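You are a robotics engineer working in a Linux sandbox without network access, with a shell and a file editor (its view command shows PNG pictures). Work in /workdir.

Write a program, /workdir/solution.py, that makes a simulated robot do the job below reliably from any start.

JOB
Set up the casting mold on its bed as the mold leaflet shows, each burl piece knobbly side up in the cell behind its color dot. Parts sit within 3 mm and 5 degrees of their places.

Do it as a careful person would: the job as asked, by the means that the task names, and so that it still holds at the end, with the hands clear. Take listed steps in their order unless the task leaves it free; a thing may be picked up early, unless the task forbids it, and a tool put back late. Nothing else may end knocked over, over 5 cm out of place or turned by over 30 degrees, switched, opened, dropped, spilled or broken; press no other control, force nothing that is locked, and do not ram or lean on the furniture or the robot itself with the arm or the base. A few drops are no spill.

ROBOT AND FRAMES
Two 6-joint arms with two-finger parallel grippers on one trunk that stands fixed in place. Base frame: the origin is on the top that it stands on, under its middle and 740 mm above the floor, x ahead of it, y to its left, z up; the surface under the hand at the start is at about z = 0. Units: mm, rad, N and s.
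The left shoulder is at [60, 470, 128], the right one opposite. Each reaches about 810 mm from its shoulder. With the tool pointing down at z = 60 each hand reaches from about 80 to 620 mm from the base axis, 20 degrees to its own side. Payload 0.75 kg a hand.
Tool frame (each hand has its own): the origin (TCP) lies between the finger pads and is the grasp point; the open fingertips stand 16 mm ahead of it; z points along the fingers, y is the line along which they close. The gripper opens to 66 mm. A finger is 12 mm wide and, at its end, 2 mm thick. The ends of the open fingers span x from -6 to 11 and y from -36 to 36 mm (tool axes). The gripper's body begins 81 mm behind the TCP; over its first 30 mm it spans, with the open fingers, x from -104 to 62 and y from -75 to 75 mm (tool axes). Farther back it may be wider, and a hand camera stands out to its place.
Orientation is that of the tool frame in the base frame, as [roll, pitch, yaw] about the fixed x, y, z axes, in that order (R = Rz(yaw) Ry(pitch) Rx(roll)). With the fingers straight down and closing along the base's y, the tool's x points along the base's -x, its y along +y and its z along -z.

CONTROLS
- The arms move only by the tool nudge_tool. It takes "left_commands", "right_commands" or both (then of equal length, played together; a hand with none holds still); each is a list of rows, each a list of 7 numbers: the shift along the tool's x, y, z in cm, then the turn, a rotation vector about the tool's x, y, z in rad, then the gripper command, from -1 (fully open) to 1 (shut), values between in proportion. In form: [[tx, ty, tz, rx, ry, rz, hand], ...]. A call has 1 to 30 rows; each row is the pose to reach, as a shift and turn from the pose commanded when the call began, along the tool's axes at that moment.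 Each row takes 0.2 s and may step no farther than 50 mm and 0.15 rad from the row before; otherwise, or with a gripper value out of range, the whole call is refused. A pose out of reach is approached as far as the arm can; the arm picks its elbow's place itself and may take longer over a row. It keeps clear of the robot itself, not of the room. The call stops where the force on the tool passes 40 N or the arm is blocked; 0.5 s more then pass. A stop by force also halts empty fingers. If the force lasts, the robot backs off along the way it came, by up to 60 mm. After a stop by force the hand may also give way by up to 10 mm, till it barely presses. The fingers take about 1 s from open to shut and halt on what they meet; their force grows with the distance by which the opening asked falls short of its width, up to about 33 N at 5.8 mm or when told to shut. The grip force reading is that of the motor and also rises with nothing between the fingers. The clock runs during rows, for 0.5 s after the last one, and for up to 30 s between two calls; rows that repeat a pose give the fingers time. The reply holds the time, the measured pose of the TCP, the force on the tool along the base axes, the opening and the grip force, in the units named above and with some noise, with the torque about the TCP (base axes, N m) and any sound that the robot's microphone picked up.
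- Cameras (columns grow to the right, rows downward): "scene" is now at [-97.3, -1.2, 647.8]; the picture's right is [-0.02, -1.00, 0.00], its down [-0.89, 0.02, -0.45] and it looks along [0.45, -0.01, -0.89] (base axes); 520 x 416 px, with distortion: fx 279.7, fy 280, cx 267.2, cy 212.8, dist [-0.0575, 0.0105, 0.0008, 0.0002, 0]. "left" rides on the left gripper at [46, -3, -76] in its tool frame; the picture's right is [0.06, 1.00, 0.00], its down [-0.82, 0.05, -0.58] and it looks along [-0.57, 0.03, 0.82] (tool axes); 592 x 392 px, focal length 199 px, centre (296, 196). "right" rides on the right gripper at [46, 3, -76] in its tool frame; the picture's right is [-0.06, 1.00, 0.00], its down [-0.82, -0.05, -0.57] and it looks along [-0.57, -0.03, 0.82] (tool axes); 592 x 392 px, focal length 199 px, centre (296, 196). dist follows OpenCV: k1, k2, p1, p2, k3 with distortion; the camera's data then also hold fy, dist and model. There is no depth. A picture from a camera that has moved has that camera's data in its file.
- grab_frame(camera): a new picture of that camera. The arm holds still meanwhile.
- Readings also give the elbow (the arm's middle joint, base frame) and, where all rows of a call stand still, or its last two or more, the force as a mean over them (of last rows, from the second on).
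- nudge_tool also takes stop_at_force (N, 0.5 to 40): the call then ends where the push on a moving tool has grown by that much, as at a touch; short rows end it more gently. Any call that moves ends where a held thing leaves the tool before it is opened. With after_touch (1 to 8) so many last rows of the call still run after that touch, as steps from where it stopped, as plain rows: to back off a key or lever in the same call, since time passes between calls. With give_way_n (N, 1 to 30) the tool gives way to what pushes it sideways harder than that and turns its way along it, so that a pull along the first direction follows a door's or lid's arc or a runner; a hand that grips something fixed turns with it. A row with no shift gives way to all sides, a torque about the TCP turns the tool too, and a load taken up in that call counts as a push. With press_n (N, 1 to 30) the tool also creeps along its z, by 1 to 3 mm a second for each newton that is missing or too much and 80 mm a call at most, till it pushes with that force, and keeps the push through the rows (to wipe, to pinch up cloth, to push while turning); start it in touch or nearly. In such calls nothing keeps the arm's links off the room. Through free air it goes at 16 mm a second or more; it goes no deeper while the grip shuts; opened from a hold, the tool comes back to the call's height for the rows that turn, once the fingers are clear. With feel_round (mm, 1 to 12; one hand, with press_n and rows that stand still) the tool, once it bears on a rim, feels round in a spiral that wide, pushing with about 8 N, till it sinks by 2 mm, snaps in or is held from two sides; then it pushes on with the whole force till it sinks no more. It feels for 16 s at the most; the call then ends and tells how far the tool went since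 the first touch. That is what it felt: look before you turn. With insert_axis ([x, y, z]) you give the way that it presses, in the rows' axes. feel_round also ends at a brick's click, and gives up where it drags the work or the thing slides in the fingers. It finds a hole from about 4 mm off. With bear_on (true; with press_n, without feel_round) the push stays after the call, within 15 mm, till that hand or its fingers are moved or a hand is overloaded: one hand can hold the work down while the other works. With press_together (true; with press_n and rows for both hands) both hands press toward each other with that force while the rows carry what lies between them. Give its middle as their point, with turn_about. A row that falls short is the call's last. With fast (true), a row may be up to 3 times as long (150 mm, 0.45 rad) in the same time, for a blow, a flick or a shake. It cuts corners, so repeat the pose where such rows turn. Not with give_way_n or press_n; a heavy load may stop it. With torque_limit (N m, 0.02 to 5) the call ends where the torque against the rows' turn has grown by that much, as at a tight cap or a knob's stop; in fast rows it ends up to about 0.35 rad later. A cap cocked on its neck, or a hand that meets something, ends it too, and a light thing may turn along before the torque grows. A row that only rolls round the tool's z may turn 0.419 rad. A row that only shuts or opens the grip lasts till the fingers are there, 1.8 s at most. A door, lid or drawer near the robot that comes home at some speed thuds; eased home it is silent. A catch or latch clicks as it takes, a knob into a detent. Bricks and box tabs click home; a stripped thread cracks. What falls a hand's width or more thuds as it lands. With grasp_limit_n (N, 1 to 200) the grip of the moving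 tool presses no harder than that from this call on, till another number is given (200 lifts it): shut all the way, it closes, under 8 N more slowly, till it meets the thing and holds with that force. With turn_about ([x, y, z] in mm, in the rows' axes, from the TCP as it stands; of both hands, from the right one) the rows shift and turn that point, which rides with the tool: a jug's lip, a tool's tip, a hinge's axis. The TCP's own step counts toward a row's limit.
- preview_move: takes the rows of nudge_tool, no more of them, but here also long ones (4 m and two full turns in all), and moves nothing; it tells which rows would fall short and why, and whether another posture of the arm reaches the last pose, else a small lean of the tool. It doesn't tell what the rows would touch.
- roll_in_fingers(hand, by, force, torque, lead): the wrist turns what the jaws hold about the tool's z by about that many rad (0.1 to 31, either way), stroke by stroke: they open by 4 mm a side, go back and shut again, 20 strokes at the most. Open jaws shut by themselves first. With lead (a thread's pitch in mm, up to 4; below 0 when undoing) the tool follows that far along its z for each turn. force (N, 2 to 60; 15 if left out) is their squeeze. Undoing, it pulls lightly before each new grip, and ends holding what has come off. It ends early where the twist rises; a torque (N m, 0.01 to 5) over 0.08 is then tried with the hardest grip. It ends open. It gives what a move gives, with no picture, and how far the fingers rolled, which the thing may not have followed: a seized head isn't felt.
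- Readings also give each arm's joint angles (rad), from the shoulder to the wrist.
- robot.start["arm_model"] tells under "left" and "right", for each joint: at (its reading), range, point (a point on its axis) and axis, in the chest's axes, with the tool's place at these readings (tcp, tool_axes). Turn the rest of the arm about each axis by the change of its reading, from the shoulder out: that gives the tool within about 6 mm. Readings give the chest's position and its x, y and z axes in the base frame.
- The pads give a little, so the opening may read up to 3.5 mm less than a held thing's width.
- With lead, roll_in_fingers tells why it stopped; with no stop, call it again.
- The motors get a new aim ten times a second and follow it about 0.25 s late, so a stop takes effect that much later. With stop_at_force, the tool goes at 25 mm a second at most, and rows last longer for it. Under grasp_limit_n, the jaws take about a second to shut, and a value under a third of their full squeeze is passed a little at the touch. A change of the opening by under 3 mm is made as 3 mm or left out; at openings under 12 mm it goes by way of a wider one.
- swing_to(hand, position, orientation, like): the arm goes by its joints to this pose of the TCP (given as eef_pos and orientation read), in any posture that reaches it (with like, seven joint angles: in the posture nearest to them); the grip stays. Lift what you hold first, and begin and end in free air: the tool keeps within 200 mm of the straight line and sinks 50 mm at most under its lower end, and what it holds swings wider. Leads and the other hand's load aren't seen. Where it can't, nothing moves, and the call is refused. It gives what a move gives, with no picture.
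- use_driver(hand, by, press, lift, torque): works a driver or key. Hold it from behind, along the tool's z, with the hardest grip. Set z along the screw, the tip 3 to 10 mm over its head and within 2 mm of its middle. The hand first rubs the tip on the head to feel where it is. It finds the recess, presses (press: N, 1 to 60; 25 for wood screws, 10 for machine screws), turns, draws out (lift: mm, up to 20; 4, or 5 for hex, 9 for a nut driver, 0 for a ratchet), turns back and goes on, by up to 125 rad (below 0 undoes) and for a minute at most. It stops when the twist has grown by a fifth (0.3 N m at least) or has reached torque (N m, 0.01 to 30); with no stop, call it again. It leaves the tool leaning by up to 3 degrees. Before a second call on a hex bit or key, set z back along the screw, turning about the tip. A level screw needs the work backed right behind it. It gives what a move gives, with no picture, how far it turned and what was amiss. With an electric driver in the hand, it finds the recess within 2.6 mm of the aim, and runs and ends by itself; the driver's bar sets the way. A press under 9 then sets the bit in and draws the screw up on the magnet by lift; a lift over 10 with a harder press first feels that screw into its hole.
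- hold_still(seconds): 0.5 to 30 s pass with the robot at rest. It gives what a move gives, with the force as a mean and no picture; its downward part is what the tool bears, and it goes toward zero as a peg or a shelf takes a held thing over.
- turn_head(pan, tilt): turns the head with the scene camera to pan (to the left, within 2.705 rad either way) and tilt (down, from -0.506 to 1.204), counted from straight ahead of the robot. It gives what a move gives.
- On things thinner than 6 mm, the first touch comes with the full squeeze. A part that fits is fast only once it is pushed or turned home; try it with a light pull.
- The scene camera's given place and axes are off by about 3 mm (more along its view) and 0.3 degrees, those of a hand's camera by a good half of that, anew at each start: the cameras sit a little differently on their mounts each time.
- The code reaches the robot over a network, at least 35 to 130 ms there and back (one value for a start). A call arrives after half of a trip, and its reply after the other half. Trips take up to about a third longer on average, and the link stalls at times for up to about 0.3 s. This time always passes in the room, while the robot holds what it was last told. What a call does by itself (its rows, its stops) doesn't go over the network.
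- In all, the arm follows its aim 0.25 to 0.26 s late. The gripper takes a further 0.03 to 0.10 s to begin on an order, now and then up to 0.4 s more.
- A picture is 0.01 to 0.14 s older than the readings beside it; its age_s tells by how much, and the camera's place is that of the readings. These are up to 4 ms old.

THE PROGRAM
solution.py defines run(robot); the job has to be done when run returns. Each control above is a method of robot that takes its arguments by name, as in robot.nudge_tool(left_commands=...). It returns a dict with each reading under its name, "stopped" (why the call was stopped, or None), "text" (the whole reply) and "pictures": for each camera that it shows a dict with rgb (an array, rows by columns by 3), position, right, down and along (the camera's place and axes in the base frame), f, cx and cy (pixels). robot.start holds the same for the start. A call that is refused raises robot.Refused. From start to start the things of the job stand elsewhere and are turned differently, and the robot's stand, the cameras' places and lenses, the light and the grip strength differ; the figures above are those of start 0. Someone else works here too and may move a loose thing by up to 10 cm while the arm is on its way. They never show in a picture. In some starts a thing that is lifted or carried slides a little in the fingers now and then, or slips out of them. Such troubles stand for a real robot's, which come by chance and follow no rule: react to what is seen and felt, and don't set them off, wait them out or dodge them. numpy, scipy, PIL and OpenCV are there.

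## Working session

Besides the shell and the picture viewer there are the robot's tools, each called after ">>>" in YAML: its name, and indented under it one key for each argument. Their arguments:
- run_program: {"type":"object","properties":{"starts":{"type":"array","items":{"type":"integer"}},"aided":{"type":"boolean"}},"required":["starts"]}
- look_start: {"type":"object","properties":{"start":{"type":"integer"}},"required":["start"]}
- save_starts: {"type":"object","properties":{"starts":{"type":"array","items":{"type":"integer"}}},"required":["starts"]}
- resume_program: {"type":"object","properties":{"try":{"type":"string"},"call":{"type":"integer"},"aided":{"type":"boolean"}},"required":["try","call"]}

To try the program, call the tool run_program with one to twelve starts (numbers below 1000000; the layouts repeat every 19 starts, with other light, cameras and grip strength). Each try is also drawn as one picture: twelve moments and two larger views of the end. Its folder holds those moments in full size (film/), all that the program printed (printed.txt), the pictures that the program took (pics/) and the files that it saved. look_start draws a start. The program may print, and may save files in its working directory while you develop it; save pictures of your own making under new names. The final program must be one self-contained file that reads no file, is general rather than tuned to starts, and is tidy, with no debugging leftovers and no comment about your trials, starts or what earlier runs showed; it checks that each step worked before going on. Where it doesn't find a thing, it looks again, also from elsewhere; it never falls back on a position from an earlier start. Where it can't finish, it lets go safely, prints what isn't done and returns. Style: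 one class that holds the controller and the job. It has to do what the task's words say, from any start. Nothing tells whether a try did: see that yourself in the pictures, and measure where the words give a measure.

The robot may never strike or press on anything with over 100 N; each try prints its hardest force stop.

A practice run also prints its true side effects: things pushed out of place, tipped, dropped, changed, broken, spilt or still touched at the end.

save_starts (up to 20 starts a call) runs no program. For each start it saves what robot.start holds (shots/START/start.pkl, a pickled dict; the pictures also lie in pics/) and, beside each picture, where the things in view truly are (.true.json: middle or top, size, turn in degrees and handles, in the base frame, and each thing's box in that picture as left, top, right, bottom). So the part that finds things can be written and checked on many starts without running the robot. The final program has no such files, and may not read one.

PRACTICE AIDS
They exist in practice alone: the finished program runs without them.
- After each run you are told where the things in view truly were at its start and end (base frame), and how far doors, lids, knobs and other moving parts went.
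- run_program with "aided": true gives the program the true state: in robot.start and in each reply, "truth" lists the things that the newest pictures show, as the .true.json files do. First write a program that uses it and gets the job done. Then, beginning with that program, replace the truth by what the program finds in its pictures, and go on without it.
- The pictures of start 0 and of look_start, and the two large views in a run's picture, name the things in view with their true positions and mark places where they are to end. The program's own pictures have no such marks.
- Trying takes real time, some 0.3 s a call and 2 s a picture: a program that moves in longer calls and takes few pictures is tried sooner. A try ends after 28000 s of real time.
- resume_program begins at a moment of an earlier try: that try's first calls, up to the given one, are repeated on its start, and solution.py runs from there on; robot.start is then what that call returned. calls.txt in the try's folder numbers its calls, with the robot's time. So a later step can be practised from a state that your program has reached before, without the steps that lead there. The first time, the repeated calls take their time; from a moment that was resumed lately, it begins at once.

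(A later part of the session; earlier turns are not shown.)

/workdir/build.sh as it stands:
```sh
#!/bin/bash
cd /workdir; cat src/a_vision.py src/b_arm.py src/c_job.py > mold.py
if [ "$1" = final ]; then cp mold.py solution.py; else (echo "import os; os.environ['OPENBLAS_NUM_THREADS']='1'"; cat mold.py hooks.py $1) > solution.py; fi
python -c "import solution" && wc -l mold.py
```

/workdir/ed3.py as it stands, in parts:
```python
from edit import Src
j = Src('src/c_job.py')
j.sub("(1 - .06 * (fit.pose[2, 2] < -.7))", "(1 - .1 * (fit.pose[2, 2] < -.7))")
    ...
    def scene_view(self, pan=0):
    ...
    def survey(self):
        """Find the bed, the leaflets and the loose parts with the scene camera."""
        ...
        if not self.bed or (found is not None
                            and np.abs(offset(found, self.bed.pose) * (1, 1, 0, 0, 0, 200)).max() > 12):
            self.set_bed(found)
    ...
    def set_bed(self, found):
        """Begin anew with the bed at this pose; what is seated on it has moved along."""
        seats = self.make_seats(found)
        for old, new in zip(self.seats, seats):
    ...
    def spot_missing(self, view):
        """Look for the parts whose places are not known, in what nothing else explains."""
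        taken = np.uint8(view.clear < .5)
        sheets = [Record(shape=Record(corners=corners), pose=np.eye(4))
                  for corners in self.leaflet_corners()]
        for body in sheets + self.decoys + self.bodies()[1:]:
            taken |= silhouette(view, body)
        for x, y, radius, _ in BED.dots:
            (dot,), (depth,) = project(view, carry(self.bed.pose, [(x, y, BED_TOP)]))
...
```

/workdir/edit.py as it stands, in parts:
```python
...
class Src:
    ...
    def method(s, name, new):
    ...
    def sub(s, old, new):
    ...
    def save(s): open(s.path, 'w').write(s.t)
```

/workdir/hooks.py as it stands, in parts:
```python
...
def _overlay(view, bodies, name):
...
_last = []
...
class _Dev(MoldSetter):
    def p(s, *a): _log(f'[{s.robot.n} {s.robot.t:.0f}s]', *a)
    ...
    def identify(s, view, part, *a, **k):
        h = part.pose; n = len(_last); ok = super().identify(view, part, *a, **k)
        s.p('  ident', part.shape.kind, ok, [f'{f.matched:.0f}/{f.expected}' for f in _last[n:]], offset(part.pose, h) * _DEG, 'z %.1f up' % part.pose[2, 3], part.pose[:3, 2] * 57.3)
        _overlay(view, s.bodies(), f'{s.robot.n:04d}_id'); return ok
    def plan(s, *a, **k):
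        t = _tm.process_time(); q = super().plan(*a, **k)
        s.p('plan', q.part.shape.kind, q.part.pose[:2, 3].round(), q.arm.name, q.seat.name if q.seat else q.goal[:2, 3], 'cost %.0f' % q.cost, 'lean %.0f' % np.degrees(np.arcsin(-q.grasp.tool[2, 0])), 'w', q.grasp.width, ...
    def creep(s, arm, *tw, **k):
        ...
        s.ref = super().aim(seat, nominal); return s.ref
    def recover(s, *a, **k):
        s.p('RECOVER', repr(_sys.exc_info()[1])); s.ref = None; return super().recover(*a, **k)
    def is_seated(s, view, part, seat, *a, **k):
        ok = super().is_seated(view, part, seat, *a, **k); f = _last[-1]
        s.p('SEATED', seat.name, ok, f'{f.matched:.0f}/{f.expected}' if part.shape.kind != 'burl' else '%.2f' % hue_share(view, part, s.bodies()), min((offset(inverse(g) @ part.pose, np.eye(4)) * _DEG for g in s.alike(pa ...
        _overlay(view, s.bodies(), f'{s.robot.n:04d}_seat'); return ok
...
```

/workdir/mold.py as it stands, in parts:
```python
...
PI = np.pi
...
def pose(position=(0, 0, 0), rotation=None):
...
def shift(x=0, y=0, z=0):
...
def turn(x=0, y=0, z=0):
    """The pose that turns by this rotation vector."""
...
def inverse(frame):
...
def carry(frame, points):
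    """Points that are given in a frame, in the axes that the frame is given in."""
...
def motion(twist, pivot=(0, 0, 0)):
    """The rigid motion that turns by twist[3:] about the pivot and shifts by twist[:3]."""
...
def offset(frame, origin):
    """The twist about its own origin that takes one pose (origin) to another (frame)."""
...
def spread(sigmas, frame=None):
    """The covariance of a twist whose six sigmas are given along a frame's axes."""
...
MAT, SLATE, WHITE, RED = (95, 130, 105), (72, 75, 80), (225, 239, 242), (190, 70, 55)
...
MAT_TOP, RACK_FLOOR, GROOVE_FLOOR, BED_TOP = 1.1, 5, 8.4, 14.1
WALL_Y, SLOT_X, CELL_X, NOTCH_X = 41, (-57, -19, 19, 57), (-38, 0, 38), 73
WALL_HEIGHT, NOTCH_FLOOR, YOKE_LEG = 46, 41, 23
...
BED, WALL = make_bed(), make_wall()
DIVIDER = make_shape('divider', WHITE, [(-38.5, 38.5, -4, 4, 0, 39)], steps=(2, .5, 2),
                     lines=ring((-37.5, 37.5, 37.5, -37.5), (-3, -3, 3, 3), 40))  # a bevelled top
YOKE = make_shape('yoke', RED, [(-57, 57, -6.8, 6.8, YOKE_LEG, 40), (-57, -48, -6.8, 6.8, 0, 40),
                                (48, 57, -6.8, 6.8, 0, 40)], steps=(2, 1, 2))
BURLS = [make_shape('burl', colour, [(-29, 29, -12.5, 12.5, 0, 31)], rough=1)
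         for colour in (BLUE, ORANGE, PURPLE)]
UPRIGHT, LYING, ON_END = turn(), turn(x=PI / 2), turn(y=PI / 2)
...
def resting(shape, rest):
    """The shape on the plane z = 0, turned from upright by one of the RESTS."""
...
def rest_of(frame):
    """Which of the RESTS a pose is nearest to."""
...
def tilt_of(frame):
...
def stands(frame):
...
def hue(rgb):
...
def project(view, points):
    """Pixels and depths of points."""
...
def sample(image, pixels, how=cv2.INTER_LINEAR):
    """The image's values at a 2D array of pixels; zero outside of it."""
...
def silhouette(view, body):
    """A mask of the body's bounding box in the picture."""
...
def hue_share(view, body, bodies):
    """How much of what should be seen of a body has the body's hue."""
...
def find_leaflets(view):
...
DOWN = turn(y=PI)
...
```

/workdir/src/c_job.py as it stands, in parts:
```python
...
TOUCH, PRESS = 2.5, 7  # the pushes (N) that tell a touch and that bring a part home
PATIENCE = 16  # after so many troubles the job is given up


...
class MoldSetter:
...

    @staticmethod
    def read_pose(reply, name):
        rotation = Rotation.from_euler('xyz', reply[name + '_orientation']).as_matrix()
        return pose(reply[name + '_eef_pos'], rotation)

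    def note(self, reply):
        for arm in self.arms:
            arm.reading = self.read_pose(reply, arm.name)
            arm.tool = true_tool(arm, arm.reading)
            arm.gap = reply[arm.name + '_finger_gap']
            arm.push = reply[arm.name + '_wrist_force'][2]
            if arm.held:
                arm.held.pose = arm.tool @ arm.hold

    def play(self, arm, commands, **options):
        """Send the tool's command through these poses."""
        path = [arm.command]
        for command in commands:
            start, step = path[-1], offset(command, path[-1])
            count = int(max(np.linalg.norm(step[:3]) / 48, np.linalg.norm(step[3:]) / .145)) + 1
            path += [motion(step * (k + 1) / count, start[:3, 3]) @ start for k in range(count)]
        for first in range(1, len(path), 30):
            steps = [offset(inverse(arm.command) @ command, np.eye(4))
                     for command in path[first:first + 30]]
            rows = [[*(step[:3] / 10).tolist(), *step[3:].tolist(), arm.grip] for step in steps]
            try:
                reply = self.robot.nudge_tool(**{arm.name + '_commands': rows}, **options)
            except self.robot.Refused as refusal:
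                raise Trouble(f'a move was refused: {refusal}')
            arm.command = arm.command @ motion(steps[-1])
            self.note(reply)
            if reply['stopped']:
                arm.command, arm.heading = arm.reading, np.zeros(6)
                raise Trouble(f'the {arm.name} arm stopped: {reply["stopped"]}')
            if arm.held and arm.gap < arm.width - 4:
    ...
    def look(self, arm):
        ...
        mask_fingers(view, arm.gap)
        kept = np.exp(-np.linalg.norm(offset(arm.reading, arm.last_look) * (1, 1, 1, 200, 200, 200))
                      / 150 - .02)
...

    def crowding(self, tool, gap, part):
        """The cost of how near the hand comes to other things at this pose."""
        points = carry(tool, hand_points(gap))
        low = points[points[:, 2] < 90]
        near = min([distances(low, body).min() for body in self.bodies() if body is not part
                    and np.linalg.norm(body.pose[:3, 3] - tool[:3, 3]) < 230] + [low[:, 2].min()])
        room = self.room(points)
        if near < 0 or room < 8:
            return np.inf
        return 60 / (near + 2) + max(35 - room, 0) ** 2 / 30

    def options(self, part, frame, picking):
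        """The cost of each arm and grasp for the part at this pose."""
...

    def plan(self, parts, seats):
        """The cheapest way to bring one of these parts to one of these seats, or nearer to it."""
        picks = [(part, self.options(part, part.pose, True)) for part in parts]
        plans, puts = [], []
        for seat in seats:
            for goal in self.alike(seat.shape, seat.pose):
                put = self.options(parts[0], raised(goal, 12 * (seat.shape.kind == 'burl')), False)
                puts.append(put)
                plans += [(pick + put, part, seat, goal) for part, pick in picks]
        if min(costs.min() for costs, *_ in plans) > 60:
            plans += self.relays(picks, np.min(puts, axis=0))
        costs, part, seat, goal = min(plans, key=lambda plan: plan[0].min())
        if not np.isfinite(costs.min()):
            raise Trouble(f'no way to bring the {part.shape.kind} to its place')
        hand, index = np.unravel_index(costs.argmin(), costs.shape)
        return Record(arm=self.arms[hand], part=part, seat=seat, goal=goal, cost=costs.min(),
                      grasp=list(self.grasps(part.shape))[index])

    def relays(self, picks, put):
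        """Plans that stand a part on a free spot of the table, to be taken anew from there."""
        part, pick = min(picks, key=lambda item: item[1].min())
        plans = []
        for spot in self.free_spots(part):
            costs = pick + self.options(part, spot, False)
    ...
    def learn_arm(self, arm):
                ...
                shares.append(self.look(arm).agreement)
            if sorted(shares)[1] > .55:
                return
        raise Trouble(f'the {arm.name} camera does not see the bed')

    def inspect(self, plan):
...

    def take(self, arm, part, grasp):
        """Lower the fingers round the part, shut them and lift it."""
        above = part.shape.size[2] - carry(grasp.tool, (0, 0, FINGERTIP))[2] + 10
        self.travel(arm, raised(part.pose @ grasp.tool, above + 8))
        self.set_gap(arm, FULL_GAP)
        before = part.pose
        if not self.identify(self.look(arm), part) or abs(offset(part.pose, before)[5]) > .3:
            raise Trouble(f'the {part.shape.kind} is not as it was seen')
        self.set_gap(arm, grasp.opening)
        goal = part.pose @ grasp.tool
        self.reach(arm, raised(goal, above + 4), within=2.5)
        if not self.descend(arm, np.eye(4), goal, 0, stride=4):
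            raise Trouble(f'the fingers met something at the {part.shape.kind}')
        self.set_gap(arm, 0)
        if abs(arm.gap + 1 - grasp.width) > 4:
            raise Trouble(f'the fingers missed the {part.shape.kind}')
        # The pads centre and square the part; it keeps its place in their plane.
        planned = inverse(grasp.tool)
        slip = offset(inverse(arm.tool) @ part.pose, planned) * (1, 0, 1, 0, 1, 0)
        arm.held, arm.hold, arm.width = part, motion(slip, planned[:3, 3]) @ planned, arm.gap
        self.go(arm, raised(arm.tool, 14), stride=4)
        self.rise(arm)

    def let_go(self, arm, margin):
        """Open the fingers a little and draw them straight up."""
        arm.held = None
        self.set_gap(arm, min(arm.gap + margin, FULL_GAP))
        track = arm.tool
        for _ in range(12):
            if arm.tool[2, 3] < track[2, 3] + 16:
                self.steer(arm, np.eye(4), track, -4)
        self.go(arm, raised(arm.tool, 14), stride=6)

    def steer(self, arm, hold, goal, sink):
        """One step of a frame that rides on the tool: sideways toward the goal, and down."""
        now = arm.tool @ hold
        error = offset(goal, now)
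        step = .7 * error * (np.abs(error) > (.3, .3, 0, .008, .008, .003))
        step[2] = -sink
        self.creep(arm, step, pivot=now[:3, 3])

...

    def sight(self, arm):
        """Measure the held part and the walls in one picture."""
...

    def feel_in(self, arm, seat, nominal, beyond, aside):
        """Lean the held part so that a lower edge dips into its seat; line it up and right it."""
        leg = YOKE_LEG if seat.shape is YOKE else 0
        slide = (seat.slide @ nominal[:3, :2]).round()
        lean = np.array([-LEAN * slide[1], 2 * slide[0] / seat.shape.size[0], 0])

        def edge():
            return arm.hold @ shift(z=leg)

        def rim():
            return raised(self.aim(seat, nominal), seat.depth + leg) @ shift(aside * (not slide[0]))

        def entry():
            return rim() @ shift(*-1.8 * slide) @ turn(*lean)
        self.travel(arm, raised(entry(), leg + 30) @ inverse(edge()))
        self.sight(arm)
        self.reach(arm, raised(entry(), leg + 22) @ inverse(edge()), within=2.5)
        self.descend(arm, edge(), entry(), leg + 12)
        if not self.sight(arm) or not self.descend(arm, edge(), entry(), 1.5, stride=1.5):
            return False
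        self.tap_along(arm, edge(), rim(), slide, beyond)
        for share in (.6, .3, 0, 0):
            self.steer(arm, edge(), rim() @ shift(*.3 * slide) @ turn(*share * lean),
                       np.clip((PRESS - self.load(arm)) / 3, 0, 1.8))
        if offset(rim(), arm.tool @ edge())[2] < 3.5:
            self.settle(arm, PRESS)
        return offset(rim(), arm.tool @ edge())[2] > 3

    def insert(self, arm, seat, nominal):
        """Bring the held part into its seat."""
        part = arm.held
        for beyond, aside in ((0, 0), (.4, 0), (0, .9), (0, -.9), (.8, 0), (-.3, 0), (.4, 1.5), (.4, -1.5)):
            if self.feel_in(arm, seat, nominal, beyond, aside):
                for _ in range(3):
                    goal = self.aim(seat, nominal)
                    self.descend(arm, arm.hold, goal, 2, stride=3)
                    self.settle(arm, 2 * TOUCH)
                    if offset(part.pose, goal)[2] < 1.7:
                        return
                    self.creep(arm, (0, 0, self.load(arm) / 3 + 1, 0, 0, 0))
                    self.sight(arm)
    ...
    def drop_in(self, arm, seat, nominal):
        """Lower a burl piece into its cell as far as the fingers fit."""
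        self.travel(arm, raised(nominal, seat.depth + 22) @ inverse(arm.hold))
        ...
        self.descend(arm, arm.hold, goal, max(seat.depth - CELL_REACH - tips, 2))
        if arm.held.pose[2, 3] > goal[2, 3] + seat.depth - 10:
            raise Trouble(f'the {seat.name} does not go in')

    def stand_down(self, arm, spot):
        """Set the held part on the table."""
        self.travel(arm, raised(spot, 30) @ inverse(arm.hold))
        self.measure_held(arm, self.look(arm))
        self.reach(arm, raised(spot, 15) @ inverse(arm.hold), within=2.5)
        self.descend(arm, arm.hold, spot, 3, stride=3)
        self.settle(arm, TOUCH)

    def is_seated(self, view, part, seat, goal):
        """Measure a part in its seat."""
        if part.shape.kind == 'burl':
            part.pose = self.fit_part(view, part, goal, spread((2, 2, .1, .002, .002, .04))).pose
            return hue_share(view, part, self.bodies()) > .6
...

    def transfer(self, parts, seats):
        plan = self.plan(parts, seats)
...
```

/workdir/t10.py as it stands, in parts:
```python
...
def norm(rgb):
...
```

View /workdir/tmp/z.png

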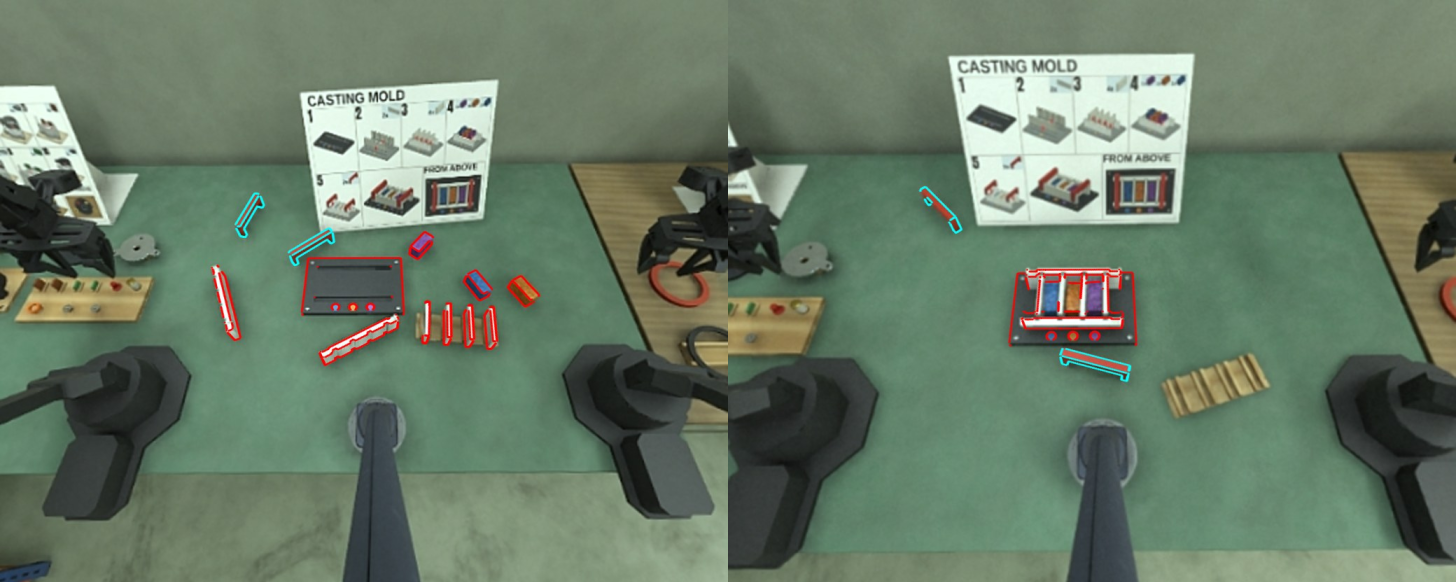

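```bash
cd /workdir && python - <<'EOF'
t=open('ed3.py').read()
t=t.replace('''        taken = np.uint8(view.clear < .5)
        sheets = [Record(shape=Record(corners=corners), pose=np.eye(4))
                  for corners in self.leaflet_corners()]
        for body in sheets + self.decoys + self.bodies()[1:]:
            taken |= silhouette(view, body)
''','''        taken = find_leaflets(view)[0] | (view.clear < .5)
        for body in self.decoys + self.bodies()[1:]:
            taken |= cv2.dilate(silhouette(view, body), np.ones((3, 3)))
''')
open('ed3.py','w').write(t)
EOF
python ed3.py && cat > ed4.py <<'EOF'
from edit import Src
j = Src('src/c_job.py')
j.method('make_seats', '''
    @staticmethod
    def make_seats(bed):
        """The places of the parts in the leaflet's order, each with its depth and its ways to slide in.

        Walls slide outward, which leaves the dividers the most room.
        """
        def seat(name, shape, x, y, z, yaw, depth, slides=((1, 0), (-1, 0))):
            return Record(name=name, shape=shape, part=None, depth=depth,
                          slides=slides @ bed[:3, :2].T, pose=bed @ shift(x, y, z) @ turn(z=yaw))
        top = GROOVE_FLOOR + WALL_HEIGHT
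        notch = GROOVE_FLOOR + NOTCH_FLOOR
        walls = [seat(f'{name} wall', WALL, 0, side * WALL_Y, GROOVE_FLOOR, yaw,
                      BED_TOP - GROOVE_FLOOR, [(1, side)])
                 for name, side, yaw in (('near', -1, 0), ('far', 1, PI))]
        dividers = [seat(f'divider {k + 1}', DIVIDER, x, 0, BED_TOP, PI / 2, top - BED_TOP)
                    for k, x in enumerate(SLOT_X)]
        burls = [seat(f'{name} burl piece', shape, x, 0, BED_TOP, PI / 2, top - BED_TOP, [(0, 0)])
                 for name, shape, x in zip(('blue', 'orange', 'purple'), BURLS, CELL_X)]
        yokes = [seat(f'{name} yoke', YOKE, x, 0, notch - YOKE_LEG, PI / 2, top - notch)
                 for name, x in (('left', -NOTCH_X), ('right', NOTCH_X))]
        return walls + dividers + burls + yokes
''')

# ---- planning
j.method('grasps', '''
    @staticmethod
    def grasps(shape, rest, shared):
        """Ways to hold a resting part from above: the tool's pose in its frame, the width, a cost.

        A shared grasp leaves room for the other hand.
        """
        depth, places = GRIPS[shape.kind]
        placed = resting(shape, rest)
        ends = carry(placed, shape.boxes[0].T if shape is YOKE else shape.corners)
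        size = np.ptp(ends, axis=0)
        tips = inverse(placed) @ shift(*ends.mean(0)[:2], ends[:, 2].max() - min(depth, size[2] - 2.5))
        grasps = []
        for quarter in range(4):
            length, width = np.roll(size[:2], quarter)
            if width > (50 if shared else 60):
                continue
            aside = min(.28 * length, 26)
            for lean, place in product(np.radians((0, 10, 20, 30, -12, -24)),
                                       (aside, -aside) if shared else places):
                tool = (tips @ turn(z=quarter * PI / 2) @ shift(x=-place) @ turn(y=-lean)
                        @ DOWN @ shift(z=-FINGERTIP))
                grasps.append(Record(tool=tool, width=width, opening=min(width + 24, FULL_GAP),
                                     cost=(12 if lean < 0 else 5) * abs(lean) + abs(place) / 12))
        return grasps

    @staticmethod
    def grasping(part, grasp):
        """The tool's pose for a grasp. It follows the part's tilt only so far."""
        tool = part.pose @ grasp.tool
        axis = np.cross(part.pose[:3, :3] @ rest_of(part.pose)[2, :3], (0, 0, 1))
        righting = axis * max(tilt_of(part.pose) - .3, 0) / (np.linalg.norm(axis) + 1e-9)
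        return motion(np.r_[0, 0, 0, righting], carry(tool, (0, 0, FINGERTIP / 2))) @ tool
''')
j.method('crowding', '''
    def crowding(self, tool, gap, part):
        """The cost of how near the hand comes to other things at this pose."""
        points = carry(tool, hand_points(gap))
        low = points[points[:, 2] < max(90, points[:, 2].min() + 1)]
        near = min([distances(low, body).min() for body in self.bodies() if body is not part
                    and np.linalg.norm(body.pose[:3, 3] - tool[:3, 3]) < 230] + [low[:, 2].min()])
        room = self.room(points)
        if near < 0 or room < 8:
            return np.inf
        return 60 / (near + 2) + max(35 - room, 0) ** 2 / 30
''')
j.method('options', '''
    def costs(self, part, tools, gaps):
        """For each arm, the cost of working on the part at each of these poses and openings."""
        costs = np.array([[self.strain(arm, tool) for tool in tools] for arm in self.arms])
        for k in np.flatnonzero(np.isfinite(costs).any(0)):
            costs[:, k] += self.crowding(tools[k], gaps[k], part)
        return costs

    def pick_costs(self, part, grasps, frame):
        """A trouble may have come from the grasp, so after troubles others get their chance."""
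        chance = np.random.default_rng(self.troubles).uniform(0, min(2 * self.troubles, 12), len(grasps))
        there = Record(pose=frame)
        return chance + [grasp.cost for grasp in grasps] + self.costs(
            part, [self.grasping(there, grasp) for grasp in grasps], [grasp.opening for grasp in grasps])

    def put_costs(self, part, grasps, frame):
        return self.costs(part, [frame @ grasp.tool for grasp in grasps], [grasp.width for grasp in grasps])

    def seat_costs(self, part, grasps, seat, goal):
        costs = self.put_costs(part, grasps, raised(goal, 12 * (seat.shape.kind == 'burl')))
        entering = [[min(self.strain(arm, goal @ leaning(seat.shape, slide) @ grasp.tool)
                         for slide in slides_at(seat, goal)) for grasp in grasps] for arm in self.arms]
        return costs + np.minimum(entering, 100) / 3

    def cheapest(self, plans, grasps):
        """Of plans that are given as costs, part, seat and goal, the best one, with its arm and grasp."""
        costs, part, seat, goal = min(plans, key=lambda plan: plan[0].min())
        if not np.isfinite(costs.min()):
            raise Trouble(f'there is no way to move the {part.shape.kind}')
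        hand, index = np.unravel_index(costs.argmin(), costs.shape)
        return Record(arm=self.arms[hand], grasp=grasps[index], part=part, seat=seat, goal=goal,
                      cost=costs.min())
''')
j.method('alike', '')
j.method('plan', '''
    def plan(self, parts, seats):
        """The cheapest way to bring one of these parts to one of these seats, or nearer to it."""
        standing = [part for part in parts if stands(part.pose)]
        if not standing:
            part = parts[self.troubles % len(parts)]
            grasps = self.grasps(part.shape, rest_of(part.pose), shared=True)
            return self.cheapest([(self.pick_costs(part, grasps, part.pose), part, None, None)], grasps)
        grasps = self.grasps(seats[0].shape, UPRIGHT, shared=False)
        picks = [(self.pick_costs(part, grasps, part.pose), part) for part in standing]
        handiest_pick, handiest = min(picks, key=lambda item: item[0].min())
        puts = [(self.seat_costs(handiest, grasps, seat, goal), seat, goal)
                for seat in seats for goal in alike(seat.shape, seat.pose)]
        plans = [(pick + put, part, seat, goal) for pick, part in picks for put, seat, goal in puts]
        if min(costs.min() for costs, *_ in plans) > 70:
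            best_put = np.min([put for put, *_ in puts], axis=0)
            for spot in self.free_spots(handiest, UPRIGHT, 24):
                costs = handiest_pick + self.put_costs(handiest, grasps, spot)
                if np.isfinite(costs.min()):
                    onward = (self.pick_costs(handiest, grasps, spot) + best_put).min()
                    plans.append((costs + onward + 10, handiest, None, spot))
        return self.cheapest(plans, grasps)
''')
j.method('relays', '')
j.method('free_spots', '''
    def free_spots(self, part, rest, count):
        """Poses for the resting part on bare mat, first those that both arms reach best."""
        bare = np.float32(np.linalg.norm(hue(self.scene.image) - hue(MAT), axis=2) < .2)
        half = np.abs(rest[:2, :3]) @ part.shape.size / 2 + 14
        patch = np.array([(x, y, 0) for x in np.linspace(-half[0], half[0], 13)
                          for y in np.linspace(-half[1], half[1], 7)])
        others = [body for body in self.bodies() if body is not part]
        draws = np.random.default_rng(self.troubles).uniform((90, -350, 0), (480, 350, 2 * PI), (2000, 3))
        spots = []
        for x, y, yaw in sorted(draws, key=lambda draw: np.hypot(draw[0] - 60, 470 + abs(draw[1]))):
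            points = carry(shift(x, y) @ turn(z=yaw), patch)
            if (len(spots) < count and self.room(points) > 35
                    and sample(bare, project(self.scene, points)[0][None]).mean() > .93
                    and all(distances(points + (0, 0, 5), body).min() > 0 for body in others)):
                spots.append(shift(x, y) @ turn(z=yaw) @ resting(part.shape, rest))
        return spots

    def meeting(self, giver, taker):
        """The best pose of the held part for a hand-over, and the grasp of the hand that takes it.

        The hands meet in a V, and the taking one comes from what is to be the part's top.
        """
        part, side = giver.held, np.sign(giver.shoulder[1])
        giving = inverse(giver.hold)
        choices = [(np.inf, None, None)]
        for grasp in self.grasps(part.shape, UPRIGHT if abs(giving[2, 2]) < .7 else LYING, shared=True):
            hands = ((giver, giving, hand_points(giver.gap)), (taker, grasp.tool, hand_points(FULL_GAP)))
            apart = cdist(*(carry(tool, points) for _, tool, points in hands)).min()
            if apart < 8:
                continue
            axes = Rotation.align_vectors([(0, -side, -1), (0, side, -1)],
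                                          [giving[:3, 2], grasp.tool[:3, 2]])[0].as_matrix()
            for x, y, yaw in product((190, 250, 310), (-170, 0, 170), (-.5, 0, .5)):
                frame = shift(x, y, 150) @ turn(z=yaw) @ pose(-axes @ part.shape.middle, axes)
                cost = 200 / apart + grasp.cost + 4 * abs(yaw) + self.floor_at(frame[None, :3, 3])[0] / 3
                cost += sum(self.strain(arm, frame @ tool) + self.crowding(frame @ tool, FULL_GAP, part)
                            for arm, tool, _ in hands)
                choices.append((cost, frame, grasp))
        _, frame, grasp = min(choices, key=lambda choice: choice[0])
        if grasp is None:
            raise Trouble(f'there is no way to hand the {part.shape.kind} over')
        return frame, grasp
''')

# ---- handling
j.sub('''            if sorted(shares)[1] > .55:
                return
''', '''            if sorted(shares)[1] > .55:
                arm.learnt = True
                return
''')
j.method('inspect', '''
    def look_from(self, arm, goal, within):
        self.travel(arm, goal, within)
        self.set_gap(arm, FULL_GAP)
        return self.look(arm)

    def search(self, shape):
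        """Look for a missing part from elsewhere: with the head turned, then with the hands."""
        def views():
            for pan in (.45, -.45):
                yield self.scene_view(pan)
            for arm, aside in product(self.arms, (40, 200, 330)):
                yield self.look_from(arm, self.viewpoint(arm, -20, aside, 210, 0, 0), 15)
        for view in views():
            self.spot_missing(view)
            if self.loose(shape):
                return
        self.decoys = []
        raise Trouble(f'no loose {shape.kind} is in sight')

    def inspect(self, plan):
        """Hover over the plan's part and measure it, from a second place if need be."""
        arm, part = plan.arm, plan.part
        hover = raised(self.grasping(part, plan.grasp), 55)
        if self.identify(self.look_from(arm, hover, 5), part):
            return
        if not self.identify(self.look_from(arm, self.beside(arm, hover), 5), part):
            self.decoys.append(Record(shape=part.shape, pose=part.pose))
            raise Trouble(f'the {part.shape.kind} is not where it was seen')

    def beside(self, arm, tool):
        """A pose a little higher and to the roomier side, for a slanting view."""
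        def ease(side):
            return min(self.room(carry(side, hand_points(FULL_GAP))), 40) - self.strain(arm, side)
        return max((raised(tool @ shift(y=y), 15) for y in (-40, 40)), key=ease)
''')
j.method('take', '''
    def take(self, arm, part, grasp):
        """Lower the fingers round the part, shut them and lift it."""
        before = self.grasping(part, grasp)
        above = carry(part.pose, part.shape.corners)[:, 2].max() - carry(before, (0, 0, FINGERTIP))[2] + 10
        found = self.identify(self.look_from(arm, raised(before, above + 8), 3), part)
        goal = self.grasping(part, grasp)
        if not found or np.linalg.norm(offset(goal, before)[3:]) > .3:
            raise Trouble(f'the {part.shape.kind} is not as it was seen')
        self.set_gap(arm, grasp.opening)
        self.reach(arm, raised(goal, above + 4), within=2.5)
        if not self.descend(arm, np.eye(4), goal, 0, stride=4):
            if offset(arm.tool, goal)[2] > (above - 10) / 2:
                raise Trouble(f'the fingers met something at the {part.shape.kind}')
            self.creep(arm, (0, 0, self.load(arm) / 3, 0, 0, 0))
        self.grip(arm, part, part.pose, grasp)
        self.go(arm, raised(arm.tool, 14), stride=4)
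        self.rise(arm)

    def grip(self, arm, part, frame, grasp):
        """Shut the fingers on the part at this pose. A tilted part may wedge at any width."""
        self.set_gap(arm, 0)
        if abs(arm.gap + 1 - grasp.width) > 4 and (arm.gap < 5 or tilt_of(frame) < .3):
            raise Trouble(f'the fingers missed the {part.shape.kind}')
        # The pads centre and square the part; it keeps its place in their plane.
        planned = inverse(grasp.tool)
        slip = offset(inverse(arm.tool) @ frame, planned) * (1, 0, 1, 0, 1, 0)
        arm.held, arm.hold, arm.width = part, motion(slip, planned[:3, 3]) @ planned, arm.gap

    def back_off(self, arm, gap):
        """Open the fingers and draw them back along their length."""
        arm.held = None
        self.set_gap(arm, gap)
        self.go(arm, arm.tool @ shift(z=-50), stride=6)

    def hand_over(self, giver):
        """Pass a fallen part to the other hand, which then holds it a quarter turn more upright."""
        part = giver.held
        taker, = (arm for arm in self.arms if arm is not giver)
        frame, grasp = self.meeting(giver, taker)
        self.travel(giver, frame @ inverse(giver.hold), within=6)
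        frame = part.pose
        for back, doubt in ((70, 1), (45, .5)):
            view = self.look_from(taker, frame @ grasp.tool @ shift(z=-back), 4)
            fit = self.fit_part(view, part, frame, spread(doubt * np.array([5, 5, 5, .05, .05, .05])))
            if fit.share < .35:
                raise Trouble(f'the {part.shape.kind} is not seen in the other hand')
            frame = fit.pose
        self.reach(taker, frame @ grasp.tool @ shift(z=-35), within=3)
        self.reach(taker, frame @ grasp.tool, within=3, tries=2, stride=6)
        self.grip(taker, part, frame, grasp)
        self.back_off(giver, FULL_GAP)
        return taker

    def put_aside(self, arm):
        """Set the held part on a free spot, in the way that it rests best under the hand."""
        part = arm.held
        spots = self.free_spots(part, rest_of(DOWN @ arm.hold), 80)
        costs = [self.strain(arm, spot @ inverse(arm.hold)) + rank / 8
                 + self.crowding(raised(spot, 4) @ inverse(arm.hold), arm.gap + 14, part)
                 for rank, spot in enumerate(spots)]
        if not np.isfinite(costs).any():
            raise Trouble(f'there is no free spot for the {part.shape.kind}')
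        self.stand_down(arm, spots[np.argmin(costs)])
''')
j.method('feel_in', '''
    def feel_in(self, arm, seat, nominal, beyond, aside):
        """Lean the held part so that a lower edge dips into its seat; line it up and right it."""
        leg = YOKE_LEG if seat.shape is YOKE else 0
        slide = min(slides_at(seat, nominal), key=lambda slide: np.linalg.norm(
            wrist_of(arm.shoulder, nominal @ leaning(seat.shape, slide) @ inverse(arm.hold))))

        def edge():
            return arm.hold @ shift(z=leg)

        def rim():
            return raised(self.aim(seat, nominal), seat.depth + leg) @ shift(aside * (not slide[0]))

        def entry():
            return rim() @ shift(*-1.8 * slide) @ leaning(seat.shape, slide)
        self.travel(arm, raised(entry(), leg + 30) @ inverse(edge()))
        self.sight(arm)
        self.reach(arm, raised(entry(), leg + 22) @ inverse(edge()), within=2.5)
        self.descend(arm, edge(), entry(), leg + 12)
        if not self.sight(arm) or not self.descend(arm, edge(), entry(), 1.5, stride=1.5):
            return False
        self.tap_along(arm, edge(), rim(), slide, beyond)
        for share in (.6, .3, 0, 0):
            self.steer(arm, edge(), rim() @ shift(*.3 * slide) @ leaning(seat.shape, share * slide),
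                       np.clip((PRESS - self.load(arm)) / 3, 0, 1.8))
        if offset(rim(), arm.tool @ edge())[2] < 3.5:
            self.settle(arm, PRESS)
        return offset(rim(), arm.tool @ edge())[2] > 3

    def bring_home(self, arm, seat, nominal):
        """Lower a part that has entered its seat. A divider beside its slots pushes the walls apart."""
        if seat.shape is DIVIDER:
            self.descend(arm, arm.hold, self.aim(seat, nominal), seat.depth - 13, stride=3)
            if self.splay(self.look(arm)) > MOST_SPLAY:
                return False
        for _ in range(3):
            goal = self.aim(seat, nominal)
            self.descend(arm, arm.hold, goal, 2, stride=3)
            self.settle(arm, 2 * TOUCH)
            if offset(arm.held.pose, goal)[2] < 1.7:
                return True
            self.creep(arm, (0, 0, self.load(arm) / 3 + 1, 0, 0, 0))
            self.sight(arm)
        return False
''')
j.method('insert', '''
    def insert(self, arm, seat, nominal):
        """Bring the held part into its seat, varying the aim a little from try to try."""
        for aim in ((0, 0), (.4, 0), (0, .9), (0, -.9), (.8, 0), (-.3, 0), (.4, 1.5), (.4, -1.5)):
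            if self.feel_in(arm, seat, nominal, *aim) and self.bring_home(arm, seat, nominal):
                return self.let_go(arm, 7 if seat.shape is YOKE else 14)
            self.withdraw(arm, nominal[2, 3] + seat.depth + 4 + YOKE_LEG * (seat.shape is YOKE))
        raise Trouble(f'the {seat.name} does not go in')
''')
j.sub('''        if arm.held.pose[2, 3] > goal[2, 3] + seat.depth - 10:
            raise Trouble(f'the {seat.name} does not go in')
''', '''        if arm.held.pose[2, 3] > goal[2, 3] + seat.depth - 10:
            raise Trouble(f'the {seat.name} does not go in')
        self.let_go(arm, 3.3)
''')
j.sub('"""Lower a burl piece into its cell as far as the fingers fit."""', '"""Lower a burl piece into its cell as far as the fingers fit; barely opened, they guide it."""')
j.method('stand_down', '''
    def stand_down(self, arm, spot):
        """Set the held part on the table."""
        self.travel(arm, raised(spot, 30) @ inverse(arm.hold))
        self.measure_held(arm, self.look(arm))
        self.reach(arm, raised(spot, 15) @ inverse(arm.hold), within=2.5)
        self.descend(arm, arm.hold, spot, 3, stride=3)
        self.settle(arm, TOUCH)
        part = arm.held
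        self.let_go(arm, 14)
        part.pose = pose(part.pose[:3, 3] * (1, 1, 0) + (0, 0, spot[2, 3]), spot[:3, :3])
''')
j.sub('''        self.go(arm, raised(arm.tool, 14), stride=6)

    def steer''', '''        self.go(arm, raised(arm.tool, 14), stride=6)
        self.go(arm, raised(arm.tool, 15))

    def steer''')
j.sub('''    def sight(self, arm):''', '''    def splay(self, view):
        """By how much the tops of the two walls are pushed apart."""
        total = 0
        for seat in self.seats[:2]:
            priors = [spread((.3, .3, .15, tilt, .001, .002), seat.pose) for tilt in (.004, .06)]
            fit = self.fit_twice(view, seat.part, seat.part.pose, priors, pivot=seat.pose[:3, 3])
            total -= carry(inverse(seat.part.pose) @ fit.pose, (0, 0, WALL_HEIGHT))[1]
        return total

    def sight(self, arm):''')
j.method('is_seated', '''
    def is_seated(self, view, part, seat):
        """Whether the picture shows the part in this seat; if so, its pose is updated."""
        goal = min(alike(part.shape, seat.pose), key=lambda goal: np.abs(goal - part.pose).sum())
        burl = part.shape.kind == 'burl'
        sigmas = ([(2, 2, .1, .002, .002, .04), (3, 3, 4, .1, .1, .04)] if burl else
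                  [(.7, .7, .2, .005, .003, .01), (1.5, 1.5, 3, .03, .02, .02)])
        fit = self.fit_twice(view, part, goal, [spread(each, goal) for each in sigmas])
        error = offset(fit.pose, goal)
        trial = Record(shape=part.shape, pose=fit.pose)
        if burl:
            others = [body for body in self.bodies() if body is not part]
            seated = hue_share(view, trial, others) > .6 and error[2] < 8 and tilt_of(fit.pose) < .2
        else:
            seated = (fit.share > .5 and fit.matched > 15 and np.linalg.norm(error[:3]) < 2.5
                      and np.linalg.norm(error[3:]) < .07)
        if seated:
            part.pose = fit.pose
        return seated
''')
j.method('transfer', '''
    # -------------------------------------------------------------- the job, step by step

    def loose(self, shape):
        """The loose parts of a shape whose places are known; if some are on the bed, only these."""
        parts = [part for part in self.parts
                 if part.shape is shape and part.seat is None and part.pose is not None]
        return [part for part in parts if self.floor_at(part.pose[None, :3, 3])[0]] or parts

    def confirm(self, arm, part, seat):
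        """Look at a part from one or two places, and count it as seated if it is."""
        here = arm.tool
        for spot in (self.beside(arm, here), here)[::-1 if part.shape.kind == 'burl' else 1]:
            view = self.look_from(arm, spot, 8)
            if self.is_seated(view, part, seat) and (part.shape is not DIVIDER
                                                     or self.splay(view) < MOST_SPLAY):
                seat.part, part.seat = part, seat
                return True
        return False

    def advance(self, seats):
        """Bring a part into one of these seats, or one step nearer to that."""
        shape = seats[0].shape
        if not self.loose(shape):
            self.search(shape)
        plan = self.plan(self.loose(shape), seats)
        self.inspect(plan)
        part = plan.part
        for seat in seats:
            if np.linalg.norm(offset(part.pose, seat.pose)[:3]) < 8 and self.confirm(plan.arm, part, seat):
                return
        plan = self.plan([part], seats)
        arm, seat, rest = plan.arm, plan.seat, rest_of(part.pose)
        self.take(arm, part, plan.grasp)
        if seat:
            (self.drop_in if shape.kind == 'burl' else self.insert)(arm, seat, plan.goal)
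            if not self.confirm(arm, part, seat):
                raise Trouble(f'the {seat.name} is not in its seat')
        elif plan.goal is not None:
            self.stand_down(arm, plan.goal)
        elif rest is UPRIGHT or abs(arm.gap + 1 - plan.grasp.width) > 4:
            self.put_aside(arm)
            self.survey()
        else:
            self.put_aside(self.hand_over(arm))

    def check_mold(self):
        """Look the mold over. A part that no view shows in its seat counts as loose again."""
        doubtful = [seat for seat in self.seats if seat.part]
        for spot, arm in product(((-20, 50, 125, 0, 0), (10, 0, 125, -60, 10)), self.arms):
            if doubtful:
                view = self.look_from(arm, self.viewpoint(arm, *spot), 15)
                doubtful = [seat for seat in doubtful if not self.is_seated(view, seat.part, seat)]
        for seat in doubtful:
            seat.part.seat = seat.part = None
        if doubtful:
            raise Trouble('out of place: ' + ', '.join(seat.name for seat in doubtful))
''')
j.method('recover', '''
    def free_hands(self):
        """Draw empty hands away from whatever they are at, and set down what is still held."""
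        for arm in self.arms:
            if arm.held and arm.gap < arm.width - 4:
                arm.held = None
            if not arm.held and not arm.parked:
                self.back_off(arm, min(max(arm.gap + 4, 20), FULL_GAP))
        for arm in self.arms:
            if arm.held:
                self.withdraw(arm, arm.held.pose[2, 3] + 10)
                self.put_aside(arm)
''')
j.method('run', '''
    def work(self):
        """Take stock, and do what is left of the job in the leaflet's order."""
        if self.troubles:
            self.free_hands()
        self.survey()
        for arm in self.arms[::-1]:
            if not arm.learnt:
                self.learn_arm(arm)
        self.check_mold()
        for _ in range(4 * len(self.seats)):
            empty = [seat for seat in self.seats if seat.part is None]
            if not empty:
                return self.check_mold()
            self.advance([seat for seat in empty if seat.shape is empty[0].shape])
        raise Trouble('the job does not get on')

    def run(self):
        while self.troubles < PATIENCE:
            try:
                self.work()
                break
            except Trouble as trouble:
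                print('Trouble:', trouble)
                self.troubles += 1
        self.finish()

    def finish(self):
        """Let go safely, take the hands away and tell what is not done."""
        for _ in range(3):
            try:
                if self.troubles == PATIENCE:
                    self.free_hands()
                for arm in self.arms:
                    self.park(arm)
                break
            except Trouble as trouble:
                print('Trouble:', trouble)
        missing = [seat.name for seat in self.seats if seat.part is None]
        if missing or not self.seats:
            print('Not done:', ', '.join(missing) or 'the whole mold')
        else:
            print('The mold is set up.')
''')
j.sub('''PATIENCE = 16  # after so many troubles the job is given up
''', '''MOST_SPLAY = 2.5  # by how much the walls' tops may part
PATIENCE = 16  # after so many troubles the job is given up

# How far below its top a standing part is gripped, and at which places along it.
GRIPS = {'wall': (26, (0, -38, 38)), 'divider': (21, (5,)), 'burl': (10, (0,)), 'yoke': (13, (12,))}


def alike(shape, frame):
    """The poses of an upright shape that look the same as this one."""
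    return [frame] if shape is WALL else [frame, frame @ turn(z=PI)]


def slides_at(seat, goal):
    """The seat's ways to slide in, along the x and y of a part at this pose."""
    return (seat.slides @ goal[:3, :2]).round()


def leaning(shape, slide):
    """The turn that dips the edge of a part that leads as it slides this way."""
    return turn(-LEAN * slide[1], 2 * slide[0] / shape.size[0])
''')
j.save()
EOF
python ed4.py && ./build.sh
```

```text
1613 mold.py
```

```bash
cd /workdir && cat > ed5.py <<'EOF'
from edit import Src
j = Src('src/c_job.py')
j.sub('''        goal = self.grasping(part, grasp)
        if not found or''', '''        if not stands(part.pose):
            grasp = min(self.grasps(part.shape, rest_of(part.pose), shared=True),
                        key=lambda each: np.abs(offset(self.grasping(part, each), before) * TURNS_AS_MM).sum())
        goal = self.grasping(part, grasp)
        if not found or''')
j.sub("self.withdraw(arm, arm.held.pose[2, 3] + 10)", "self.withdraw(arm, GROOVE_FLOOR + WALL_HEIGHT)")
j.sub("offset(arm.reading, arm.last_look) * (1, 1, 1, 200, 200, 200))", "offset(arm.reading, arm.last_look) * TURNS_AS_MM)")
j.sub("np.abs(offset(found, self.bed.pose) * (1, 1, 0, 0, 0, 200)).max() > 12", "np.abs(offset(found, self.bed.pose) * TURNS_AS_MM).max() > 12")
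j.sub("PATIENCE = 16 ", "TURNS_AS_MM = np.array([1, 1, 1, 200, 200, 200])  # weighs a twist\nPATIENCE = 16 ")
j.sub('''        arm, seat, rest = plan.arm, plan.seat, rest_of(part.pose)
        self.take(arm, part, plan.grasp)
''', '''        arm, seat = plan.arm, plan.seat
        self.take(arm, part, plan.grasp)
''')
j.sub("elif rest is UPRIGHT or abs(", "elif rest_of(DOWN @ arm.hold) is UPRIGHT or abs(")
j.save()
h = Src('hooks.py')
h.sub("q.seat.name if q.seat else q.goal[:2, 3], 'cost", "q.seat.name if q.seat else 'FALLEN' if q.goal is None else q.goal[:2, 3], 'cost")
h.sub('''    def recover(s, *a, **k):
        s.p('RECOVER', repr(_sys.exc_info()[1])); s.ref = None; return super().recover(*a, **k)
''', '''    def work(s):
        s.ref = None
        try: return super().work()
        except Trouble as t: s.p('RECOVER', t); raise
    def splay(s, view):
        r = super().splay(view); s.p('  SPLAY %.1f' % r, [f'{f.matched:.0f}/{f.expected}' for f in _last[-4:]]); return r
    def meeting(s, giver, taker):
        t = _tm.process_time(); f, g = super().meeting(giver, taker); s.p('MEET', giver.name, f[:3, 3].round(), 'grasp', g.tool[:3, 3].round(), g.width, '%.1fs' % (_tm.process_time() - t)); s.ref = None; s.meet = 2; return f, g
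    def fit_part(s, view, part, *a, **k):
        f = super().fit_part(view, part, *a, **k)
        if getattr(s, 'meet', 0):
            s.meet -= 1; s.p('  taker sees', f'{f.matched:.0f}/{f.expected}', f.twist * _DEG); _overlay(view, [Record(shape=part.shape, pose=f.pose)], f'{s.robot.n:04d}_meet')
        return f
    def grip(s, arm, part, frame, grasp):
        try: super().grip(arm, part, frame, grasp)
        finally: s.p('  grip', arm.name, arm.gap, 'of', grasp.width, (offset(arm.tool, frame @ grasp.tool) * _DEG).round(1))
''')
h.sub("ok = super().is_seated(view, part, seat, *a, **k); f = _last[-1]\n        s.p('SEATED', seat.name, ok, f'{f.matched:.0f}/{f.expected}' if part.shape.kind != 'burl' else '%.2f' % hue_share(view, part, s.bodies()),",
      "ok = super().is_seated(view, part, seat, *a, **k)\n        s.p('CHECKED' if part.seat else 'SEATED', seat.name, ok, [f'{f.matched:.0f}/{f.expected}' for f in _last[-2:]], '' if part.shape.kind != 'burl' else '%.2f' % hue_share(view, part, s.bodies()),")
h.sub("min((offset(inverse(g) @ part.pose, np.eye(4)) * _DEG for g in s.alike(", "min((offset(inverse(g) @ part.pose, np.eye(4)) * _DEG for g in alike(")
h.sub("""[f'{f.matched:.0f}/{f.expected}' for f in _last[n:]], offset(part.pose, h)""", """len(_last) - n, [f'{f.matched:.0f}/{f.expected}' for f in sorted(_last[n:], key=lambda f: f.expected / 2 - f.matched)[:3]], offset(part.pose, h)""")
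h.save()
EOF
python ed5.py && cat > x_slip.py <<'EOF'

# test harness: lets go of the first part of some kinds just after lifting it
_KINDS = {'wall': 1, 'divider': 1, 'burl': 1, 'yoke': 1}
_take = _Dev.take
def _slip_take(s, arm, part, grasp):
    _take(s, arm, part, grasp)
    if _KINDS.get(part.shape.kind, 0) > 0:
        _KINDS[part.shape.kind] -= 1
        rng = np.random.default_rng(int(abs(arm.errors[0]) * 1e6) + s.robot.n)
        s.go(arm, shift(*rng.normal(size=2) * 4, -rng.uniform(0, 30)) @ arm.tool @ turn(x=rng.choice((-1, 1)) * .15))
        arm.held = None; s.set_gap(arm, 66); s.robot.hold_still(seconds=1)
        raise Trouble('TEST DROP')
_Dev.take = _slip_take
EOF
./build.sh && cat > t33.py <<'EOF'
"""seat checks and splay on the recorded seat pictures; splay on pictures with a held divider"""
import sys, glob, pickle, numpy as np, cv2, mold as M, replay
from mold import *
cv2.setNumThreads(1); np.set_printoptions(precision=1,suppress=True)
n=0; sp=[]
for f in sorted(glob.glob('tmp/cases_01[78]*.pkl')+glob.glob('tmp/cases_020*.pkl'))[int(sys.argv[1])::2]:
    for c in pickle.load(open(f,'rb')):
        if c['what'] not in('seat','held'): continue
        job,view,part,arm=replay.restore(M,c)
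        if part.shape is DIVIDER:
            for seat in job.seats[:2]: seat.part=min(job.parts[:2],key=lambda p:np.linalg.norm(p.pose[:3,3]-seat.pose[:3,3]))
            s=job.splay(view); sp.append(s)
            if abs(s)>1: print(f[10:-4],c['n'],c['what'],'splay %.1f'%s)
        if c['what']=='seat':
            seat=min([q for q in job.seats if q.shape is part.shape],key=lambda q:np.linalg.norm(q.pose[:3,3]-c['seat'][:3,3]))
            fits=[]; fp=job.fit_part; job.fit_part=lambda *a,**k:(fits.append(fp(*a,**k)),fits[-1])[1]
            n+=1
            if not job.is_seated(view,part,seat): print(f[10:-4],c['n'],seat.name,'NOT',[(f'{q.matched:.0f}/{q.expected}',q.twist*(1,1,1,57,57,57)) for q in fits])
print(n,len(sp))
EOF
export OPENBLAS_NUM_THREADS=1; (python t33.py 0 & python t33.py 1; wait) 2>&1 | head -60
```

```text
1617 mold.py
020_start12 212 held splay 1.1
020_start16 447 held splay -1.4
020_start16 502 seat splay -1.9
77 86
020_start13 380 seat splay 9.1
020_start13 380 divider 3 NOT [('45/74', array([-0. ,  0.8,  0. , -0. ,  0.1, -1.9])), ('72/77', array([-0. ,  2.7, -4.8, -0.8,  1.6, -4.3]))]
020_start13 408 held splay 9.8
020_start13 422 held splay 8.5
020_start13 426 held splay 10.0
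020_start13 432 held splay 8.7
020_start13 435 held splay 9.8
020_start13 443 held splay 8.8
020_start13 447 held splay 9.8
020_start13 466 held splay 8.7
020_start13 469 held splay 9.8
020_start13 477 held splay 8.8
020_start13 480 held splay 7.2
020_start13 490 held splay 6.5
020_start13 495 held splay 6.2
020_start13 501 held splay 5.9
020_start13 504 held splay 6.3
020_start13 512 held splay 6.3
020_start13 562 held splay 6.8
020_start13 568 held splay 7.1
020_start13 571 held splay 7.1
020_start13 579 held splay 7.1
020_start13 583 held splay 7.2
020_start13 590 held splay 7.2
020_start13 594 held splay 7.7
020_start13 600 held splay 7.1
020_start13 603 held splay 7.0
020_start13 611 held splay 7.2
020_start13 614 held splay 7.0
020_start13 622 held splay 7.1
020_start13 625 held splay 7.1
020_start13 632 held splay 7.2
020_start13 635 held splay 7.1
020_start13 644 held splay 7.0
020_start13 648 held splay 6.2
020_start13 765 seat splay 6.4
020_start13 838 held splay 7.3
020_start13 844 held splay 7.0
020_start13 848 held splay 7.0
020_start13 933 seat splay 6.9
75 130
```

```bash
cd /workdir && sed -i 's/^MOST_SPLAY = 2.5/MOST_SPLAY = 3.5/' src/c_job.py && ./build.sh x_slip.py && cat > res.sh <<'EOF'
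#!/bin/bash
# usage: res.sh NNN : compact course of each start of a batch
for d in runs/$1_start*; do echo -n "${d#runs/}: "; grep -E "FEEL|SEATED|CHECKED|RECOVER|SLID|^\[[0-9]+\] TEXT|RELAY|MEET" $d/dbg.txt | awk '/FEEL/{printf "%s", ($NF=="True"?"+":"-")} /SEATED/{printf "%s%s%s ", substr($4,1,1),substr($5,1,1),(/True/?"":"!")} /CHECKED.*False/{printf "?"} /RECOVER/{printf "R%s] ",$1} /SLID/{printf "~"} /TEXT/{printf "T"} /RELAY/{printf "down "} /MEET/{printf "meet "} END{print ""}'; done
EOF
```

```text
1617 mold.py
```

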